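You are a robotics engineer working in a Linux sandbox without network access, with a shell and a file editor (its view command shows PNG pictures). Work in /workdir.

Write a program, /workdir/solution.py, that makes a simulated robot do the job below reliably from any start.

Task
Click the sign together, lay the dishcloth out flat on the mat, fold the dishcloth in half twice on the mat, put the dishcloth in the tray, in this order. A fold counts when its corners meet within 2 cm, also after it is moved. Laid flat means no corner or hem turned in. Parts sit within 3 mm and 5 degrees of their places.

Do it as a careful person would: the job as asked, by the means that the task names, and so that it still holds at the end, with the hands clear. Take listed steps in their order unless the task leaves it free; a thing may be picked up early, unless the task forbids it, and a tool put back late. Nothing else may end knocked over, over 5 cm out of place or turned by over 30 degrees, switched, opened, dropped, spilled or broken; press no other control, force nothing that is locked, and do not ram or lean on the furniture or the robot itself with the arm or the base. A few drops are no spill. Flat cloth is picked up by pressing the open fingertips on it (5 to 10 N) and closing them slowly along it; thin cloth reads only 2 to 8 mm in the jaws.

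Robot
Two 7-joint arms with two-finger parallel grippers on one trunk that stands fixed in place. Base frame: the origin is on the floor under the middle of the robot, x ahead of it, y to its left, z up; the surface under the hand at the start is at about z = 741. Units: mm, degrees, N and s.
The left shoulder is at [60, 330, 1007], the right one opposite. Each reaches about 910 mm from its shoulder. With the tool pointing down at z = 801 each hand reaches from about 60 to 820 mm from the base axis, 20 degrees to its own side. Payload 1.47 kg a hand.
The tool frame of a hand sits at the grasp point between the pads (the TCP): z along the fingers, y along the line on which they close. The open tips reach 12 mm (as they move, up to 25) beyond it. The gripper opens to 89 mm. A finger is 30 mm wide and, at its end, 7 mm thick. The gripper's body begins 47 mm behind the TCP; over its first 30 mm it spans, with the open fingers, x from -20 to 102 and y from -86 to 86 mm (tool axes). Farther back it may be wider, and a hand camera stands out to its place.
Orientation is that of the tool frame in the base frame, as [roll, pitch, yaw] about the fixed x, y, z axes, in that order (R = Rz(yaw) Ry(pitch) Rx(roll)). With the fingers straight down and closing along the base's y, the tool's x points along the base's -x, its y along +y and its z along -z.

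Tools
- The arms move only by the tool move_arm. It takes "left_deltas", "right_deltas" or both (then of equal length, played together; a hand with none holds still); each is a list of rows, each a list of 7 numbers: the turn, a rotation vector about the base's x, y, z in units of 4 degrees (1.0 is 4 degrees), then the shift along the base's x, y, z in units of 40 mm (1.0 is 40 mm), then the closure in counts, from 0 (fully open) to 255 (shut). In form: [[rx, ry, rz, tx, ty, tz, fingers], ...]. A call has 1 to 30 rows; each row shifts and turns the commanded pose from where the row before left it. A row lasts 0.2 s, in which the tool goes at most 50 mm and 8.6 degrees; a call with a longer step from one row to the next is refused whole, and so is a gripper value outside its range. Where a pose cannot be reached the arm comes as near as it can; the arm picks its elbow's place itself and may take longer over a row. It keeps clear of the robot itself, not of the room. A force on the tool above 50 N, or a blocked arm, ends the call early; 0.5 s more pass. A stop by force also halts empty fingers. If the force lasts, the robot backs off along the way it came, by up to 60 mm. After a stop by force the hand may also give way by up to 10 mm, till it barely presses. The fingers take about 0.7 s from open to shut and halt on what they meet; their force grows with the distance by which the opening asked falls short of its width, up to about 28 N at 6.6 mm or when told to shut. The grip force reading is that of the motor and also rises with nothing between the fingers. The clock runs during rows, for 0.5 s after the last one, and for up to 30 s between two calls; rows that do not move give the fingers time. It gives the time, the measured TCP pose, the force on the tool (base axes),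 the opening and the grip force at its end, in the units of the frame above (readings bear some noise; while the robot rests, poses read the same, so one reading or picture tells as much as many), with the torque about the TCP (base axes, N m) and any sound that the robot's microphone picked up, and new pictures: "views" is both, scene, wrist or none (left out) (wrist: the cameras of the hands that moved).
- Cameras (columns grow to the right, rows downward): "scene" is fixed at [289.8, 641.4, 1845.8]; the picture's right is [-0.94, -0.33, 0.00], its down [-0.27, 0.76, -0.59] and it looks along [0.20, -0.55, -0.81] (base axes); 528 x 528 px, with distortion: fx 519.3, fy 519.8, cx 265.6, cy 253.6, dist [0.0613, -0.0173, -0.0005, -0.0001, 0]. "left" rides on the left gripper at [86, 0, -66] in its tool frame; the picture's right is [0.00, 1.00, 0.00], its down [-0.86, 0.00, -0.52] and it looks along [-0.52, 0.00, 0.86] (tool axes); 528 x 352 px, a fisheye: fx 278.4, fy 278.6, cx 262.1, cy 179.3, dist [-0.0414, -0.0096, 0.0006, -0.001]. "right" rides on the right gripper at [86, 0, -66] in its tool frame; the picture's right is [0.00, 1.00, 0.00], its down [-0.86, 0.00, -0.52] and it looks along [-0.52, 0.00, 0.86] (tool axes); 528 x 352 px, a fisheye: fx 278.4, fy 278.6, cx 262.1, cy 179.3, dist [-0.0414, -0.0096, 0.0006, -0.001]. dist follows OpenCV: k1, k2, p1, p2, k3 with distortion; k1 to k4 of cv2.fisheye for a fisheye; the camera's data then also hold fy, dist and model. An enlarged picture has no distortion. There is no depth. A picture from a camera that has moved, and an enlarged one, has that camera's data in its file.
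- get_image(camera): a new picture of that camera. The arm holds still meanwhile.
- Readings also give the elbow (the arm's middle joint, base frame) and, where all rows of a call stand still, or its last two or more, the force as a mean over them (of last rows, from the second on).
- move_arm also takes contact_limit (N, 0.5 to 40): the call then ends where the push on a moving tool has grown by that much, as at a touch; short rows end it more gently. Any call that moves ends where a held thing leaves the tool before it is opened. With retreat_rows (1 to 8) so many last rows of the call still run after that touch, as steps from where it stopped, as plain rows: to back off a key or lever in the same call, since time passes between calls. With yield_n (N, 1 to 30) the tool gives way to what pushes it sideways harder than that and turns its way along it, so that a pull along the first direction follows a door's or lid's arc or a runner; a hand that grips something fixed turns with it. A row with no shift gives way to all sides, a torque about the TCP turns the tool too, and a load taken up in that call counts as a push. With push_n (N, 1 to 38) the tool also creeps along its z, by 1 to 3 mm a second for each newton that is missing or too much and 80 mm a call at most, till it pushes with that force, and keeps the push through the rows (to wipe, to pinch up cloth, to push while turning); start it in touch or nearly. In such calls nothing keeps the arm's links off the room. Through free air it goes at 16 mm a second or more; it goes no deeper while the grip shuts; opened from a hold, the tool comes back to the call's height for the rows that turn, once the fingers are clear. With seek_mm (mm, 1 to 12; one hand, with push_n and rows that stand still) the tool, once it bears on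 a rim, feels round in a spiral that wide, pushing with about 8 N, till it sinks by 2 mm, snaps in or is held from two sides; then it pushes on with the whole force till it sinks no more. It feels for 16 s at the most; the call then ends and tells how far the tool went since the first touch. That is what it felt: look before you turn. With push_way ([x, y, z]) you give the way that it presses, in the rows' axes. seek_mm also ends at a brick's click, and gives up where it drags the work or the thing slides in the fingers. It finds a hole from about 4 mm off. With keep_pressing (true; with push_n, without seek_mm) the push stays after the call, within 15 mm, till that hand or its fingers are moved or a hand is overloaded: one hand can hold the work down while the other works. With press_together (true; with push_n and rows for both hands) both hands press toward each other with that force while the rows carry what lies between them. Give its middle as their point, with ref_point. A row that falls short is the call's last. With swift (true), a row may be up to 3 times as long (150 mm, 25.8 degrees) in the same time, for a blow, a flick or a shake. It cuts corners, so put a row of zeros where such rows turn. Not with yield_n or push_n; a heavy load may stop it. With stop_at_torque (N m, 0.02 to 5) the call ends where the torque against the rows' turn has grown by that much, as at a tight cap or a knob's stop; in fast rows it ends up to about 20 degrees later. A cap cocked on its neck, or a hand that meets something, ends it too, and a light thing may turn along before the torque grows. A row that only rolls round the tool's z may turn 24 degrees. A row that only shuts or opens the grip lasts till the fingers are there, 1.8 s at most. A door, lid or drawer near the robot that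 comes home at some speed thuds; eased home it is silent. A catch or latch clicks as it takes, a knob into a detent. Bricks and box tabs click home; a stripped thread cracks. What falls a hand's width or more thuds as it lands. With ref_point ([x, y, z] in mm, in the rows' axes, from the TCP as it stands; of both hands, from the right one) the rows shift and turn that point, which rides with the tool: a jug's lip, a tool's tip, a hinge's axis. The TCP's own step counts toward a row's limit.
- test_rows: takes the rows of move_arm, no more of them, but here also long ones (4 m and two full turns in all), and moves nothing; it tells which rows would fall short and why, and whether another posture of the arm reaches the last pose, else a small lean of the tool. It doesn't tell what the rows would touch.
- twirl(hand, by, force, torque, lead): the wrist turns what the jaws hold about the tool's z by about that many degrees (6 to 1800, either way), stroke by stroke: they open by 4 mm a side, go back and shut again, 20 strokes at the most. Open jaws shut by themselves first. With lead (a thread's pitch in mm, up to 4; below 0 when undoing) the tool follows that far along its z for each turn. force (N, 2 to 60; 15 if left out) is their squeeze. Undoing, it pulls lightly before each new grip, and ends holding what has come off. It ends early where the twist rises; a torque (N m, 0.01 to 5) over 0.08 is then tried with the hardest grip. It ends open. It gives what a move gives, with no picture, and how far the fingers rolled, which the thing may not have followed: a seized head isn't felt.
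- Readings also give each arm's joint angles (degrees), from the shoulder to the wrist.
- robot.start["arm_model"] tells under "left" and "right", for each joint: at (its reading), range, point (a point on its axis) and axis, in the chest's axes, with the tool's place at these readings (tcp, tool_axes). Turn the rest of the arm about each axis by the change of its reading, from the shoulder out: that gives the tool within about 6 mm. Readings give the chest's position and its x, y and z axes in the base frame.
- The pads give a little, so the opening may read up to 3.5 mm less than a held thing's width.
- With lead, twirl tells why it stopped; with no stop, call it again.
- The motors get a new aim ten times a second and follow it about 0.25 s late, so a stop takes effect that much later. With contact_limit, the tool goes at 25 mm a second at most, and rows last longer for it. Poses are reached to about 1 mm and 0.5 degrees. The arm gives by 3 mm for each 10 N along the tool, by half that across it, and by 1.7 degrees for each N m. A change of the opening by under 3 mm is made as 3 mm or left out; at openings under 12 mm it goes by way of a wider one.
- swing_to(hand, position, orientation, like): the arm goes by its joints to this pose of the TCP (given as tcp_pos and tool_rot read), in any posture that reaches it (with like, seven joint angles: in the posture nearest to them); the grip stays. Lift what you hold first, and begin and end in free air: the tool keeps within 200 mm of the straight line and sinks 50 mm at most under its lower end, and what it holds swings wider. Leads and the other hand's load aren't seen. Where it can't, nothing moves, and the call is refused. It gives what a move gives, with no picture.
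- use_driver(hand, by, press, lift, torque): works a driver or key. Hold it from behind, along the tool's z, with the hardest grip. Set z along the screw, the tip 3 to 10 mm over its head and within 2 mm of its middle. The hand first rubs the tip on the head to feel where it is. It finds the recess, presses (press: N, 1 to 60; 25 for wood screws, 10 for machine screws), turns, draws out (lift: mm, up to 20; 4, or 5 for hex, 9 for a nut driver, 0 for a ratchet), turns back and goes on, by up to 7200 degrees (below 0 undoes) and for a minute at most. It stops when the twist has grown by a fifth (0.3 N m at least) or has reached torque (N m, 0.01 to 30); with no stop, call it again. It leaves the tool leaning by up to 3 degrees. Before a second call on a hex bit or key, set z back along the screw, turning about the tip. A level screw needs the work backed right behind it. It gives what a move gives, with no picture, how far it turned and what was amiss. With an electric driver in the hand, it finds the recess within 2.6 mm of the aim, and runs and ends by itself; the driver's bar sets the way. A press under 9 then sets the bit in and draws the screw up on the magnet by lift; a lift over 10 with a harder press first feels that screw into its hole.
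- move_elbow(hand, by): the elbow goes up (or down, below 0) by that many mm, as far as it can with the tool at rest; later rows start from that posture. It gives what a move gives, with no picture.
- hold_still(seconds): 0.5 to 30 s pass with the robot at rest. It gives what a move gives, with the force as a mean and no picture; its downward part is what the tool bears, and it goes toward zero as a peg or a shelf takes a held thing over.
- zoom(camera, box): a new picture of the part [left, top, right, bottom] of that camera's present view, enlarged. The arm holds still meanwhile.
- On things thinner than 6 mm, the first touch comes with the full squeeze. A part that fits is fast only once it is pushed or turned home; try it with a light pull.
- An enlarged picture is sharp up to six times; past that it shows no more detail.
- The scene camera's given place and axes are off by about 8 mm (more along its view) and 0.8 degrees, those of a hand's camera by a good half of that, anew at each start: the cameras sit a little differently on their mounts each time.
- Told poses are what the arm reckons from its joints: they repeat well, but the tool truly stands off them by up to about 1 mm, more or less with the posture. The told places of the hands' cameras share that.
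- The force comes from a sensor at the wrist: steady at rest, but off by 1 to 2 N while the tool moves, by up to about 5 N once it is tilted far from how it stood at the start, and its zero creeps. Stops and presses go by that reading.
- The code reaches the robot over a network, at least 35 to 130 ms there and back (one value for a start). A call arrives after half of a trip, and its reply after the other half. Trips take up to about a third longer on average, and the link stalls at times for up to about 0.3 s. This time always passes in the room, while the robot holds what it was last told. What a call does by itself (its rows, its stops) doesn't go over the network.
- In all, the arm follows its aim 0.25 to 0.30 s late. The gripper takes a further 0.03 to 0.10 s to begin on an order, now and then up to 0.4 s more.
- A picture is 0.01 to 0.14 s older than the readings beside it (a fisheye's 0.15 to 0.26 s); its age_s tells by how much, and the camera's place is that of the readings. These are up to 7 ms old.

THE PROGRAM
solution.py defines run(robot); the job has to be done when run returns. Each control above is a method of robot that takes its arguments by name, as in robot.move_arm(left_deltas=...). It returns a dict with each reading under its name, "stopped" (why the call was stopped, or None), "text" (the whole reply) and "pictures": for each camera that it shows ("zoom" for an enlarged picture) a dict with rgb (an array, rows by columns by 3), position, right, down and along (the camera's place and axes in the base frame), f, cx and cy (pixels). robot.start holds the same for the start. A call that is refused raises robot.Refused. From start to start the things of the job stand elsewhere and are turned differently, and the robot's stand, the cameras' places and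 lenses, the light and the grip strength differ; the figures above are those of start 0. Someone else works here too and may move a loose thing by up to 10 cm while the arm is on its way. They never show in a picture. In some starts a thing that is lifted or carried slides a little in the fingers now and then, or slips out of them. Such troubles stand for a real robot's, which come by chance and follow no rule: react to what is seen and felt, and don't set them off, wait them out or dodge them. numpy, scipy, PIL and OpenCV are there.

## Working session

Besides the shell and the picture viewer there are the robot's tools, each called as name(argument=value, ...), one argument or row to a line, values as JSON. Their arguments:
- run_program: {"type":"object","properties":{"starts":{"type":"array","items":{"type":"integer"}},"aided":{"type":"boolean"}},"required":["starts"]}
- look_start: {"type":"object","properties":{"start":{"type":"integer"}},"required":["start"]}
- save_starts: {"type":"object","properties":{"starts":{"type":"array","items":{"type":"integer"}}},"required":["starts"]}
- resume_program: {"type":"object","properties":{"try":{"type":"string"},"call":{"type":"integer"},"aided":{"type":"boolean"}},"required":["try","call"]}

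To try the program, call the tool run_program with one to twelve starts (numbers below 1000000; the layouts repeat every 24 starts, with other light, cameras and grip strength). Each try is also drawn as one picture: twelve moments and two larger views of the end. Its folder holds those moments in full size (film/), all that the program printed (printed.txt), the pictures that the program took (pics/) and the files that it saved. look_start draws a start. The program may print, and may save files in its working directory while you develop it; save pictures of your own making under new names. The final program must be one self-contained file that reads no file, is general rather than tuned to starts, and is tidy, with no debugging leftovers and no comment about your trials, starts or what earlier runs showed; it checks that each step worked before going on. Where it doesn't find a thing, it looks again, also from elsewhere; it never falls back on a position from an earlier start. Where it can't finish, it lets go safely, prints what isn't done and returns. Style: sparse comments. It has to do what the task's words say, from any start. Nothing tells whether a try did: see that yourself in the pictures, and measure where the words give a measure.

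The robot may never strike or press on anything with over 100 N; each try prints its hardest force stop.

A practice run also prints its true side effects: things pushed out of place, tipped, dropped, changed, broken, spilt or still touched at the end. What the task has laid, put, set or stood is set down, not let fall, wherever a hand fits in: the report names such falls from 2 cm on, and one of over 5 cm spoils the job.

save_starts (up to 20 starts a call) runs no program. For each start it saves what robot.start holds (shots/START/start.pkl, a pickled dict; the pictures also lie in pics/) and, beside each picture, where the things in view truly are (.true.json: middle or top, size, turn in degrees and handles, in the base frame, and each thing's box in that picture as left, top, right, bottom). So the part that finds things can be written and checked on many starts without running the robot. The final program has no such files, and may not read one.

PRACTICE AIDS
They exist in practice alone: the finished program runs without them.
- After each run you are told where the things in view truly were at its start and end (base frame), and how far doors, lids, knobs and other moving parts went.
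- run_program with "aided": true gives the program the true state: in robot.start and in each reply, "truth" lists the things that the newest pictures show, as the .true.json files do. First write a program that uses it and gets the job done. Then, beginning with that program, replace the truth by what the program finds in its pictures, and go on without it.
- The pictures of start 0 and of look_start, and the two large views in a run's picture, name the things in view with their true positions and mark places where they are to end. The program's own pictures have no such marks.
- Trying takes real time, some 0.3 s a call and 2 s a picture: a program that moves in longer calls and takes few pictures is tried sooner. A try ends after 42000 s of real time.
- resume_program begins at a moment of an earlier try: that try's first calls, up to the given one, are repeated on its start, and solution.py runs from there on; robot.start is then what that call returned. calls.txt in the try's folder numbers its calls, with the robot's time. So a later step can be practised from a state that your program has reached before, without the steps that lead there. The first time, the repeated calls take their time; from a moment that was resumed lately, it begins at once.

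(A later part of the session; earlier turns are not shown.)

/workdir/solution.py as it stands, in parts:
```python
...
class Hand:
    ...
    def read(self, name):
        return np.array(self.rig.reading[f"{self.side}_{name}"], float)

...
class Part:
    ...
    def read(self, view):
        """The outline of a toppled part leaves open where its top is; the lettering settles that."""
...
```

```bash
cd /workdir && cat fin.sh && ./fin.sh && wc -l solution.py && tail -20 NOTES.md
```

```text
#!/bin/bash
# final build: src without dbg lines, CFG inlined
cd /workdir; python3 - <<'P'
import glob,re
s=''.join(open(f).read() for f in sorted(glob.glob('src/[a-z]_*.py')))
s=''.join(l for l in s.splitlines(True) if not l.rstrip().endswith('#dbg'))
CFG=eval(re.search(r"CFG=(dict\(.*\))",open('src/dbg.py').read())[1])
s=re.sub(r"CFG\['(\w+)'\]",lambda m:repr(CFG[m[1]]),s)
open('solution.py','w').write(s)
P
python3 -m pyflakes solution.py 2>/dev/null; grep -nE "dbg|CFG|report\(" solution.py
```

```bash
cd /workdir && wc -l solution.py && python3 -c "import ast;ast.parse(open('solution.py').read())" && sed -n 1,520p solution.py
```

```text
2551 solution.py
"""Click the price sign together, then lay out, fold twice and put away the dishcloth."""
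import collections
import contextlib
import copy
import functools
import itertools
import re

import cv2
import numpy as np
from scipy.optimize import least_squares
from scipy.spatial.transform import Rotation

X, Y, Z = np.eye(3)
TABLE = 740.0
MAT = 741.0


class Failed(Exception):
    """A step did not work."""


class Hopeless(Exception):
    """Trying again will not help."""


# ---------------------------------------------------------------- geometry

def unit(v):
    v = np.asarray(v, float)
    return v / np.linalg.norm(v, axis=-1, keepdims=True)


def norm(v):
    return np.linalg.norm(v, axis=-1)


def sin(deg):
    return np.sin(np.radians(deg))


def cos(deg):
    return np.cos(np.radians(deg))


def wrap(deg, period=360):
    return (deg + period / 2) % period - period / 2


def heading(deg):
    return np.array([cos(deg), sin(deg), 0.0])


def bearing(v):
    return np.degrees(np.arctan2(v[1], v[0]))


def at(p, z):
    return np.array([p[0], p[1], z], float)


def turn(axis, deg):
    return Rotation.from_rotvec(unit(axis) * np.radians(deg)).as_matrix()


def turn_between(R0, R1):
    return Rotation.from_matrix(R1 @ R0.T).as_rotvec(degrees=True)


def tool(azimuth, tilt=0.0, roll=0.0):
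    """Fingers down, camera side toward the azimuth; a positive tilt points them to that side."""
    return turn(Z, azimuth) @ turn(Y, -tilt) @ turn(X, roll) @ np.diag([1.0, -1.0, -1.0])


def tip(width):
    """How far the fingertips reach beyond the TCP at this opening."""
    return 12 + 13 * np.sqrt(max(0.0, 1 - (width / 89) ** 2))


def ramp(n):
    return np.arange(1, n + 1) / n


def polyline(points, step):
    points = np.array(points, float)
    s = np.r_[0, np.cumsum(norm(np.diff(points, axis=0)))]
    marks = ramp(int(np.ceil(s[-1] / step))) * s[-1]
    return np.stack([np.interp(marks, s, column) for column in points.T], 1)


class Box:
    def __init__(self, centre, R, size):
        self.centre, self.R, self.half = np.array(centre, float), R, np.array(size, float) / 2

    def lattice(self):
        return block(*np.outer(self.half, np.linspace(-1, 1, 7))) @ self.R.T + self.centre

    def distance(self, points):
        d = np.abs((points - self.centre) @ self.R) - self.half
        return norm(np.maximum(d, 0)) + np.minimum(d.max(-1), 0)

    def hides(self, origin, points, margin):
        start, ways = (origin - self.centre) @ self.R, (points - origin) @ self.R + 1e-9
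        a, b = (-self.half - margin - start) / ways, (self.half + margin - start) / ways
        enter, leave = np.minimum(a, b).max(-1), np.maximum(a, b).min(-1)
        return (enter < leave) & (enter < 1) & (enter > 0)


def boxed(pieces, p, R):
    return [Box(p + R @ (piece.min(0) + piece.max(0)) / 2, R, np.ptp(piece, axis=0)) for piece in pieces]


def balls_in(low, high, radius):
    """Spheres (x, y, z, r) that line the inside of a box."""
    low, high = np.array(low) + radius, np.array(high) - radius
    axes = [np.linspace(a, b, 1 + int(np.ceil(abs(b - a) / (1.6 * radius) - 1e-6))) for a, b in zip(low, high)]
    return np.array([(*p, radius) for p in itertools.product(*axes)])


@functools.lru_cache(None)
def hand_shape(width):
    w, t = width / 2, tip(width)
    linkage = [(x, w + y, t - z, 10) for x in (-4, 4) for y, z in ((10, 46), (22, 55), (34, 64), (42 - w / 5, 68 + w / 4))]
    finger = np.vstack([balls_in((-15, w, t - 14), (15, w + 7, t), 3.5),
                        balls_in((-15, w, t - 44), (15, w + 14, t - 13), 7), linkage])
    body = np.vstack([balls_in((-24, -51, -75), (24, 51, -46), 12),
                      balls_in((-36, -52, -175), (36, 52, -70), 26),
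                      balls_in((-54, -18, -122), (-30, 18, -80), 12),
                      balls_in((76, -20, -102), (110, 20, -60), 14),
                      [(45, 0, -115, 12), (65, 0, -103, 12), (0, 0, -200, 44), (0, 0, -245, 48)]])
    return np.vstack([finger, finger * [1, -1, 1, 1], body])


# ---------------------------------------------------------------- kinematics

class Chain:
    """Batched kinematics of one arm, from the model that the robot tells."""

    def __init__(self, start, side):
        model = start["arm_model"][side]
        origin, axes = np.array(start["chest position"]), np.array(start["chest axes"])
        self.zero, self.limits = np.array(model["at"]), np.array(model["range"])
        self.points = np.array(model["point"]) @ axes + origin
        self.axes = unit(np.array(model["axis"]) @ axes)
        self.tcp = np.array(model["tcp"]) @ axes + origin
        self.frame = Rotation.from_matrix((np.array(model["tool_axes"]) @ axes).T).as_matrix()
        self.skew = np.array([np.cross(np.eye(3), a) for a in self.axes])
        self.shoulder, self.balked = self.points[0], np.empty((0, 7))

    def forward(self, q):
        d = np.radians(q - self.zero)[..., None, None]
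        turns = np.eye(3) + np.sin(d) * self.skew + (1 - np.cos(d)) * (self.skew @ self.skew)
        R, t = np.tile(np.eye(3), (len(q), 1, 1)), np.zeros((len(q), 3))
        points, axes = np.empty((2, len(q), 7, 3))
        for i in range(7):
            points[:, i], axes[:, i] = R @ self.points[i] + t, R @ self.axes[i]
            R = R @ turns[:, i]
            t = points[:, i] - R @ self.points[i]
        return R @ self.tcp + t, R @ self.frame, points, axes

    def linearise(self, q, p, R):
        p0, R0, points, axes = self.forward(q)
        error = np.c_[p - p0, 200 * Rotation.from_matrix(R @ R0.swapaxes(1, 2)).as_rotvec()]
        return error, np.concatenate([np.cross(axes, p0[:, None] - points), 200 * axes], 2)

    def solve(self, p, R, q, relax=30):
        """Joint angles and a strain figure (above 10: out of reach) for each pose, starting from q."""
        weight = np.array([0, 0, 60, 0, 20, 0, 3.0])
        for i in range(relax + 12):
            error, Jt = self.linearise(q, p, R)
            error *= np.minimum(1, 120 / (norm(error) + 1e-9))[:, None]
            pull = weight * (i < relax)
            step = np.linalg.solve(Jt @ Jt.swapaxes(1, 2) + np.diag(pull + 40),
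                                   Jt @ error[..., None] - (pull * np.radians(q))[..., None])[..., 0]
            q = np.clip(q + np.clip(np.degrees(step), -20, 20), self.limits[:, 0] + 3, self.limits[:, 1] - 3)
        error, Jt = self.linearise(q, p, R)
        margin = np.minimum(q - self.limits[:, 0], self.limits[:, 1] - q)
        agility = np.linalg.svd(Jt, compute_uv=False)[:, -1]
        strain = ((q[:, 2] / 50) ** 2 + (q[:, 4] / 70) ** 2 + (q[:, 6] / 170) ** 2
                  + (np.maximum(0, 25 - margin) ** 2).sum(1) / 80
                  + (np.maximum(0, 50 - q[:, 3]) / 9) ** 2 + (np.maximum(0, 50 - agility) / 18) ** 2
                  + 5 * (np.abs(q[:, None] - self.balked).max(2) < 10).sum(1))
        return q, strain + np.where(norm(error) > 1, 100 + norm(error), 0)

    def postures(self, p, R):
        """The most relaxed posture, elbow up, for each pose."""
        p, R = np.reshape(p, (-1, 3)), np.reshape(R, (-1, 3, 3))
        out = p - 240 * R[:, :, 2] - self.shoulder
        base = np.degrees(np.arctan2(out[:, 1], out[:, 0])) * self.axes[0, 2].round()
        seeds = np.array([(0, 10, 0, 105, q5, q6, q7) for q5, q6 in ((0, 60), (0, -40), (50, 40), (-50, 40))
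                          for q7 in (-110, 0, 110)], float)
        q = np.tile(seeds, (len(p), 1))
        q[:, 0] = np.repeat(base, len(seeds))
        q, strain = self.solve(np.repeat(p, len(seeds), 0), np.repeat(R, len(seeds), 0), q)
        best = strain.reshape(len(p), -1).argmin(1) + np.arange(len(p)) * len(seeds)
        return q[best], strain[best]

    def links(self, q):
        """Spheres along the base, the upper arm and the cranked forearm."""
        points, axes = self.forward(q)[2:]
        shoulder, elbow, wrist = points[:, 1], points[:, 3], points[:, 4]
        crank = wrist - axes[:, 4] * ((wrist - elbow) * axes[:, 4]).sum(1, keepdims=True) * 0.7
        balls = [np.c_[a + (b - a) * t, np.full(len(q), radius)] for a, b, radius, count
                 in ((shoulder - Z * 200, shoulder, 76.0, 2), (shoulder, elbow, 66.0, 4), (elbow, crank, 58.0, 2), (crank, wrist, 52.0, 4))
                 for t in ramp(count)]
        return np.stack(balls, 1)


# ---------------------------------------------------------------- motion

class Rig:
    """The robot with its latest readings and what is known to stand around it."""

    def __init__(self, robot):
        self.robot, self.reading, self.settled, self.rows_played = robot, robot.start, False, 0
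        self.fixtures, self.parts = {"unseen": [Box((950, 0, TABLE + 130), np.eye(3), (460, 1400, 260))]}, []
        self.trunk = Box((-35, 0, 1100), np.eye(3), (140, 340, 720))
        self.mat, self.tray, self.low, self.high, self.doubted, self.dragged = None, None, None, None, [], []
        self.strayed, self.uncovered, self.clicks, self.fumbles = False, False, 0, 0
        self.left, self.right = self.hands = Hand(self, "left"), Hand(self, "right")

    def call(self, control, **arguments):
        try:
            reply = getattr(self.robot, control)(**arguments)
        except self.robot.Refused as why:
            raise Failed(f"{control} was refused: {why}") from None
        if "left_tcp_pos" in reply:
            self.reading, self.settled = reply, control == "hold_still"
        self.clicks += "snap" in reply["text"]
        return reply

    disturbed = property(lambda self: self.strayed or self.uncovered or any(part.fumbled > 1 for part in self.parts))

    def all(self, kind):
        return [part for part in self.parts if type(part) is kind]

    def settle(self):
        """Pictures lag behind the readings, so they only count once the arms have come to rest."""
        if not self.settled:
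            self.call("hold_still", seconds=0.8)

    def play(self, tracks, **options):
        """Runs (position, orientation, opening) rows for each hand; None keeps a value. Returns why it stopped."""
        for first in range(0, len(next(iter(tracks.values()))), 30):
            before = {hand: (hand.aim_p, hand.aim_R) for hand in tracks}
            rows = {hand.side + "_deltas": [hand.row(*pose) for pose in track[first:first + 30]]
                    for hand, track in tracks.items()}
            try:
                stopped = self.call("move_arm", views="none", **rows, **options)["stopped"]
            except Failed:
                for hand, aim in before.items():
                    hand.aim_p, hand.aim_R = aim
                raise
            self.rows_played = first + next((int(n) for n in re.findall(r"in row (\d+)", stopped or "")), 30)
            for hand in tracks:
                if stopped or "push_n" in options:
                    hand.aim_p = hand.p
                if stopped and norm(turn_between(hand.R, hand.aim_R)) > 1.5:
                    hand.aim_R = hand.R
            if stopped:
                return stopped
        return None

    def clearance(self, balls, ignore=(), floor=True):
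        """Least gap between each set of spheres and the room."""
        gap = balls[..., 2] - TABLE if floor else np.full(balls.shape[:-1], 999.0)
        loose = [part.boxes() for part in self.parts if part not in ignore and not part.holder]
        for box in itertools.chain([self.trunk], *self.fixtures.values(), *loose):
            gap = np.minimum(gap, box.distance(balls[..., :3]))
        return (gap - balls[..., 3]).min(-1)


class Hand:
    def __init__(self, rig, side):
        self.rig, self.side = rig, side
        self.sign = 1 if side == "left" else -1
        self.chain = Chain(rig.robot.start, side)
        self.aim_p, self.aim_R = self.p, self.R
        self.opening = 0.0 if self.read("finger_force") > 10 else float(self.width)
        self.held, self.squeezed = None, 0.0
        self.eye = Eye(self)

    def read(self, name):
        return np.array(self.rig.reading[f"{self.side}_{name}"], float)

    p = property(lambda self: self.read("tcp_pos"))
    R = property(lambda self: Rotation.from_euler("xyz", self.read("tool_rot"), degrees=True).as_matrix())
    q = property(lambda self: self.read("joint angles"))
    width = property(lambda self: self.read("gripper_width"))
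    force = property(lambda self: self.read("ft_force"))
    torque = property(lambda self: self.read("wrist_torque"))
    other = property(lambda self: self.rig.right if self.sign > 0 else self.rig.left)

    def outward(self, p):
        return bearing(p - self.chain.shoulder)

    def row(self, p, R, opening):
        p = self.aim_p if p is None else np.array(p, float)
        R = self.aim_R if R is None else R
        self.opening = self.opening if opening is None else float(opening)
        row = [*turn_between(self.aim_R, R) / 4, *(p - self.aim_p) / 40, np.clip(255 * (1 - self.opening / 89), 0, 255)]
        self.aim_p, self.aim_R = p, R
        return [float(v) for v in row]

    def play(self, track, **options):
        return self.rig.play({self: track}, **options)

    def line(self, p=None, R=None, opening=None, step=25.0, rows=None):
        p = self.aim_p if p is None else np.array(p, float)
        spin = np.zeros(3) if R is None else turn_between(self.aim_R, R)
        rows = rows or int(max(1, np.ceil(norm(p - self.aim_p) / step), np.ceil(norm(spin) / 6)))
        return [(self.aim_p + (p - self.aim_p) * t,
                 Rotation.from_rotvec(spin * t, degrees=True).as_matrix() @ self.aim_R, opening) for t in ramp(rows)]

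    def move(self, p=None, R=None, opening=None, step=25.0, rest=0):
        """A straight move through free air, which has to arrive; it sinks slowly, since a stop takes effect late."""
        p, R = self.aim_p if p is None else p, self.aim_R if R is None else R
        step = min(step, 8 / max(0.01, -unit(p - self.aim_p + 1e-9)[2]))
        for _ in range(2):
            stopped = self.play(self.line(p, R, opening, step) + [(None, None, None)] * rest)
            if stopped:
                break
            if norm(self.p - p) < 3 and norm(turn_between(self.R, R)) < 2:
                return
            self.aim_p, self.aim_R = self.p, self.R
        raise Failed(f"the {self.side} hand did not arrive: {stopped or 'out of reach'}")

    def grip(self, opening):
        if opening != self.opening:
            self.play([(None, None, opening)] + [(None, None, None)] * (2 if opening == 0 else 0))

    def shape(self, p, R, opening):
        balls = np.vstack([hand_shape(round(float(opening))), *([self.held.balls()] if self.held else [])])
        centres = np.einsum("nij,kj->nki", np.reshape(R, (-1, 3, 3)), balls[:, :3]) + np.reshape(p, (-1, 1, 3))
        return np.concatenate([centres, np.broadcast_to(balls[:, 3:], (*centres.shape[:2], 1))], 2)

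    def body(self, q, opening):
        p, R = self.chain.forward(q)[:2]
        return np.concatenate([self.shape(p, R, opening), self.chain.links(q)], 1)

    def room(self, q, opening, ignore=(), alone=False):
        """Least gap to the room and, unless that is going to make way, to the other arm in each posture."""
        mine = self.body(q, opening)
        if alone:
            return self.rig.clearance(mine, ignore)
        theirs = self.other.body(self.other.q[None], self.other.width)[0]
        large, theirs = mine[:, mine[0, :, 3] > 10], theirs[theirs[:, 3] > 10]
        apart = norm(large[:, :, None, :3] - theirs[:, :3]) - large[:, :, None, 3] - theirs[:, 3]
        return np.minimum(self.rig.clearance(mine, ignore), apart.min((1, 2)) - 30)

    def routes(self, goal):
        """Ways to the goal in joint space: straight, with the arm raised, with the base turning apart, and by detours."""
        start, base = self.q, np.arange(7) == 0
        ups = [np.array([0, -lift, 0, fold, 0, 0, 0.0]) for lift, fold in ((12, 0), (20, 15), (32, 20), (45, 35))]
        detours = (start + goal) / 2 + np.random.default_rng(0).normal(size=(80, 7)) * np.linspace(12, 40, 80)[:, None]
        vias = [[start + up, goal + up] for up in ups] + [[via] for via in (np.where(base, start, goal), np.where(base, goal, start), *detours)]
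        return [[start, goal]] + [[start, *np.clip(via, *(self.chain.limits + [6, -6]).T), goal] for via in vias]

    def route(self, goal):
        """The first way that keeps well clear, or else the clearest."""
        ends, best = self.room(np.array([self.q, goal]), self.width).min(), (-np.inf, None)
        for i, via in enumerate(self.routes(goal)):
            gap = self.room(polyline(via, 4), self.width).min()
            if gap > best[0]:
                best = gap, via
            if best[0] > min(30 if i < 4 else 15, ends - 2):
                break
        if best[0] < min(6, ends - 2):
            raise Failed(f"no clear way for the {self.side} arm")
        return best[1]

    def swing(self, q):
        """Goes to a posture along the joints' straight line, in parts that the robot takes as given."""
        start = self.q
        p = self.chain.forward(start + (q - start) * np.linspace(0, 1, 13)[:, None])[0]
        bulge = norm(p - np.linspace(p[0], p[-1], 13)).max()
        if bulge > 120 or p[:, 2].min() < min(p[0, 2], p[-1, 2]) - 30:
            self.swing((start + q) / 2)
            return self.swing(q)
        p, R = (v[0] for v in self.chain.forward(q[None])[:2])
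        try:
            stopped = self.rig.call("swing_to", hand=self.side, position=p.tolist(), like=q.tolist(),
                                    orientation=Rotation.from_matrix(R).as_euler("xyz", degrees=True).tolist())["stopped"]
        except Failed:
            if np.abs(q - start).max() < 25:
                raise
            self.swing((start + q) / 2)
            return self.swing(q)
        self.aim_p, self.aim_R = (self.p, self.R) if stopped else (p, R)
        if stopped:
            raise Failed(f"the {self.side} arm was stopped: {stopped}")

    def go(self, p, R, q=None):
        if q is None:
            (q,), (strain,) = self.chain.postures(p, R)
            if strain > 100:
                raise Failed(f"the {self.side} arm cannot reach {np.round(p)}")
        if np.abs(q - self.q).max() < 12 and self.room(polyline([self.q, q + 1e-3], 3), self.width).min() > 10:
            return self.move(p, R)
        try:
            for posture in self.route(q)[1:]:
                self.swing(posture)
        except Failed:
            self.chain.balked = np.vstack([self.chain.balked, q])
            raise

    def home_in(self, p, R):
        """Corrects for the play in the joints."""
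        self.move(p, R, step=10, rest=2)
        if norm(self.p - p) > 0.4:
            self.move(self.aim_p + p - self.p, rest=2)

    def park(self):
        p = np.array([330, self.sign * 600, 1010.0])
        if norm(self.p - p) > 20:
            self.go(p, tool(self.outward(p)))
# ---------------------------------------------------------------- cameras

class View:
    """A hand camera's picture; the mount is a turn and a shift that correct the told camera, in tool axes."""

    def __init__(self, picture, p, R, width, mount=np.zeros(6)):
        self.picture, self.p, self.R, self.width = picture, p, R, float(width)
        self.rgb = picture["rgb"].astype(np.float32)
        self.size = np.array(self.rgb.shape[1::-1])
        self.focal = np.array([picture["f"], picture.get("fy", picture["f"])])
        self.middle = np.array([picture["cx"], picture["cy"]])
        self.fisheye = picture["dist"] if picture.get("model") == "fisheye" else None
        self.mounted(mount)

    def mounted(self, mount):
        self.mount = mount
        twist = Rotation.from_rotvec(self.R @ mount[3:], degrees=True).as_matrix()
        self.origin = self.picture["position"] + self.R @ mount[:3]
        self.axes = np.array([self.picture[k] for k in ("right", "down", "along")]) @ twist.T
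        return self

    def project(self, points):
        q = (points - self.origin) @ self.axes.T
        if self.fisheye is None:
            return q[..., :2] / np.maximum(q[..., 2:], 1) * self.focal + self.middle
        r = norm(q[..., :2])[..., None] + 1e-9
        angle = np.minimum(np.arctan2(r, q[..., 2:]), 1.4)
        return q[..., :2] / r * angle * np.polyval([*self.fisheye[::-1], 1], angle ** 2) * self.focal + self.middle

    def rays(self, pixels):
        q = (np.asarray(pixels, float) - self.middle) / self.focal
        if self.fisheye is None:
            return unit(np.concatenate([q, np.ones_like(q[..., :1])], -1)) @ self.axes
        angle = r = norm(q)[..., None] + 1e-9
        for _ in range(6):
            angle = r / np.polyval([*self.fisheye[::-1], 1], angle ** 2)
        return np.concatenate([q / r * np.sin(angle), np.cos(angle)], -1) @ self.axes

    def onto(self, pixels, z):
        rays = self.rays(pixels)
        return self.origin + rays * (z - self.origin[2]) / np.minimum(rays[..., 2:], -1e-3)


class Eye:
    def __init__(self, hand):
        self.hand, self.mount, self.landmark = hand, np.zeros(6), None
        start = hand.rig.robot.start
        first = start["pictures"].get(hand.side) or hand.rig.call("get_image", camera=hand.side)["pictures"][hand.side]
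        self.lens = View(first, hand.p, hand.R, hand.width)
        self.place = hand.R.T @ (first["position"] - hand.p)
        self.axis = hand.R.T @ first["along"]

    calibrated = property(lambda self: self.landmark is not None)

    def agreeing_with(self, other):
        """A copy that, as long as the hand rests, places things near the landmark where the other arm does."""
        twin, gap = copy.copy(self), at(other.landmark, TABLE) - self.landmark
        twin.mount = self.mount + np.r_[self.hand.R.T @ gap * (norm(gap) < 5), 0, 0, 0]
        return twin

    def view(self, picture):
        return View(picture, self.hand.p, self.hand.R, self.hand.width, self.mount)

    def wide(self):
        self.hand.rig.settle()
        return self.view(self.hand.rig.call("get_image", camera=self.hand.side)["pictures"][self.hand.side])

    def zoom(self, point, size):
        """An enlarged picture about this many millimetres across."""
        hand, lens = self.hand, self.lens.mounted(self.mount)
        hand.rig.settle()
        point = lens.p + lens.R @ hand.R.T @ (point - hand.p)
        half = np.clip(np.arctan(size / 2 / norm(point - lens.origin)) * lens.focal[0], 30, lens.size[1] / 2 - 1)
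        middle = np.clip(lens.project(point), half, lens.size - half)
        box = [int(v) for v in (*(middle - half), *(middle + half))]
        return self.view(hand.rig.call("zoom", camera=hand.side, box=box)["pictures"]["zoom"])

    def pose(self, point, R, distance, pitch=0.0):
        """Where the TCP has to be to see the point at this distance, so many degrees above the picture's middle."""
        return point - R @ (turn(Y, pitch) @ self.axis * distance + self.place)

    def vantages(self, point, azimuths, tilts, distances, pitch=12.0, alone=False):
        """Reachable, clear poses (p, R, q, strain) from which the point is seen."""
        hand = self.hand
        poses = [(self.pose(point, tool(azimuth, tilt), distance, pitch), tool(azimuth, tilt))
                 for azimuth in azimuths for tilt in tilts for distance in distances]
        q, strain = hand.chain.postures(*map(np.array, zip(*poses)))
        clear = hand.room(q, 89, alone=alone) > 12
        return [(*pose, q[i], strain[i]) for i, pose in enumerate(poses) if clear[i] and strain[i] < 9]
# ---------------------------------------------------------------- outlines

def block(x, y, z):
    return np.array(list(itertools.product(x, y, z)), float)


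def barrel(rings, x=0.0):
    """A convex body of revolution about z, from (radius, height) pairs."""
    return np.array([(x + r * cos(a), r * sin(a), z) for r, z in rings for a in range(0, 360, 15)])


def fingers(width):
    w, t = width / 2, tip(width)
    pieces = (block((-15, 15), (w, w + 7), (t - 40, t)), block((-10, 10), (w + 7, w + 14), (t - 40, t - 13)),
              block((-18, 18), (w - 1, w + 21), (t - 52, t - 33)), block((-19, 19), (max(w - 8, 2), w + 34), (t - 66, t - 50)),
```

```bash
cd /workdir && grep -n "CFG" src/[a-z]_*.py; cat src/dbg.py | head -40
```

```text
src/h_cloth.py:216:    if not CFG['up']: return False  #dbg
src/i_fold.py:15:    first = rig.mat[0] + X * np.clip(CFG['px'] - rig.mat[0][0], -30, 30)
src/i_fold.py:16:    yaw = np.clip(bearing(first - X * 22 - tray_goal(rig.tray, first)), 90 - CFG['al'], 90 + CFG['al'])
src/i_fold.py:24:    return tray.centre + tray.R[:, 0] * np.clip((p - tray.centre) @ tray.R[:, 0], -CFG['gx'], CFG['gx'])
src/i_fold.py:115:    end = goal - along * (END_BITE + CFG['d1']) + Z * (16 + tip(0))
src/i_fold.py:119:    brush = [end + along * (35 + d) - Z * z for d, z in polyline([(0, 0), (10, 16 - CFG['zb']), (42, 16 - CFG['zb']), (54, 0)], 9)]
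src/i_fold.py:143:    shift = along * ((far_end(hand, end) - end) @ along - overrun) + across * (0.14 * pull - CFG['sh'])
src/i_fold.py:165:    pat(rig, quarter, quarter.corner((1, -1)) + (-14, 14), CFG['pn'])
src/i_fold.py:166:    pat(rig, quarter, (quarter.edge(0, -1, CFG['so'], 25) + 7, CFG['so']), CFG['iron'])
src/i_fold.py:192:    way = polyline([(0, 30), (max(5, rim - 130), 35), (max(10, rim - 50), CFG['H']), (rim + CFG['Hs'], CFG['H']), (length + CFG['dx'], 24)], CFG['v'])
src/i_fold.py:196:        leans = np.r_[CFG['ln'] * np.minimum(1, np.arange(1, len(way) - 1) / 7), CFG['ln'] + (lean - CFG['ln']) * ramp(14)]
src/i_fold.py:208:    p = quarter.point((quarter.edge(0, -1, CFG['so'], 25), CFG['so'])) - outward * (bite / 2 - 4) + Z * (tip(bite + 8) + 2)
src/j_main.py:45:    put_away(rig, quarter, CFG['bite'] + 3 * attempt)

# ======== development only
import pickle, time
np.set_printoptions(precision=2, suppress=True, linewidth=200)
LOG = []; CAP=1300; VERBOSE=False
_call = Rig.call
def _logged(self, control, **a):
    if len(LOG)>CAP: raise Hopeless("call cap")
    r = _call(self, control, **a); LOG.append(r)
    if r.get('stopped') and 'contact_limit' not in a and 'left the tool' not in r['stopped']:
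        dbg2('STOP', r['stopped'][:150], *[(s[0], r[s+'_tcp_pos'], r[s+'_tool_rot'], r[s+'_ft_force'], r[s+'_wrist_torque'], np.round(r[s+'_joint angles']).tolist()) for s in ('left','right')])
    return r
Rig.call = _logged
def show(h, tag=''):
    r = h.rig.reading; s = h.side
    extra = ' / '.join(l for l in r['text'].split('\n') if l and not l.startswith(('left_', 'right_', 'chest', 'time', 'left joints', 'right joints')))
    print(tag, '#%d' % len(LOG), 't', r['time'], s[0], r[s + '_tcp_pos'], r[s + '_tool_rot'], 'F', r[s + '_ft_force'], 'T', r[s + '_wrist_torque'], 'w', r[s + '_gripper_width'], 'q', np.round(r[s + '_joint angles']).astype(int).tolist(), extra)
def truth(rig, name, say=True):
    for r in LOG[::-1] + [rig.robot.start]:
        t = [t for t in r.get('truth') or [] if t['name'] == name]
        if t:
            if say: print('  T', name, [(k.get('centre', k.get('top')), k.get('yaw'), k.get('tilt'), k.get('foot_top_z')) for k in t])
            return t
def dzoom(h, P, size):
    p, R = h.p, h.R
    Q = np.array([[0, 1, 0], [-.8567, 0, -.5158], [-.5158, 0, .8567]]) @ (R.T @ (P - p) - [86, 0, -66])
    r = np.hypot(Q[0], Q[1]) + 1e-9; th = np.arctan2(r, Q[2]); d = th * (1 - .0414 * th ** 2)
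    u = 278 * d * Q[:2] / r + [264, 176]; hw = min(174, size / 2 / norm(Q) * 278); u = np.clip(u, hw, [528 - hw, 352 - hw])
    return h.rig.call('zoom', camera=h.side, box=[int(u[0] - hw), int(u[1] - hw), int(u[0] + hw), int(u[1] + hw)])['pictures']['zoom']
def dlook(P, yaw, elev, dist):
    R = tool(yaw, 90 - elev + 31)
    return np.array(P) - R @ [-.5158, 0, .8567] * dist - R @ [86, 0, -66], R
def nextcfg():
    import fcntl; lock=open('/workdir/dev/lock','w'); fcntl.flock(lock,fcntl.LOCK_EX)
    L = open('/workdir/dev/cfgs.txt').read().strip().split('\n'); open('/workdir/dev/cfgs.txt', 'w').write('\n'.join(L[1:]) + '\n'); print('CFG', L[0]); return eval('dict(%s)' % L[0])
def true_part(t):
    cls={'sign foot':Foot,'sign post':Post,'card frame':Frame,'offer card':Card,'header clip':Clip}[t['name']]
    R=turn(Z,t['yaw'])
    if cls is Post and t['tilt']>45: R=R@turn(Y,90)
    if cls is Card: R=R@turn(X,-t['tilt'])
```

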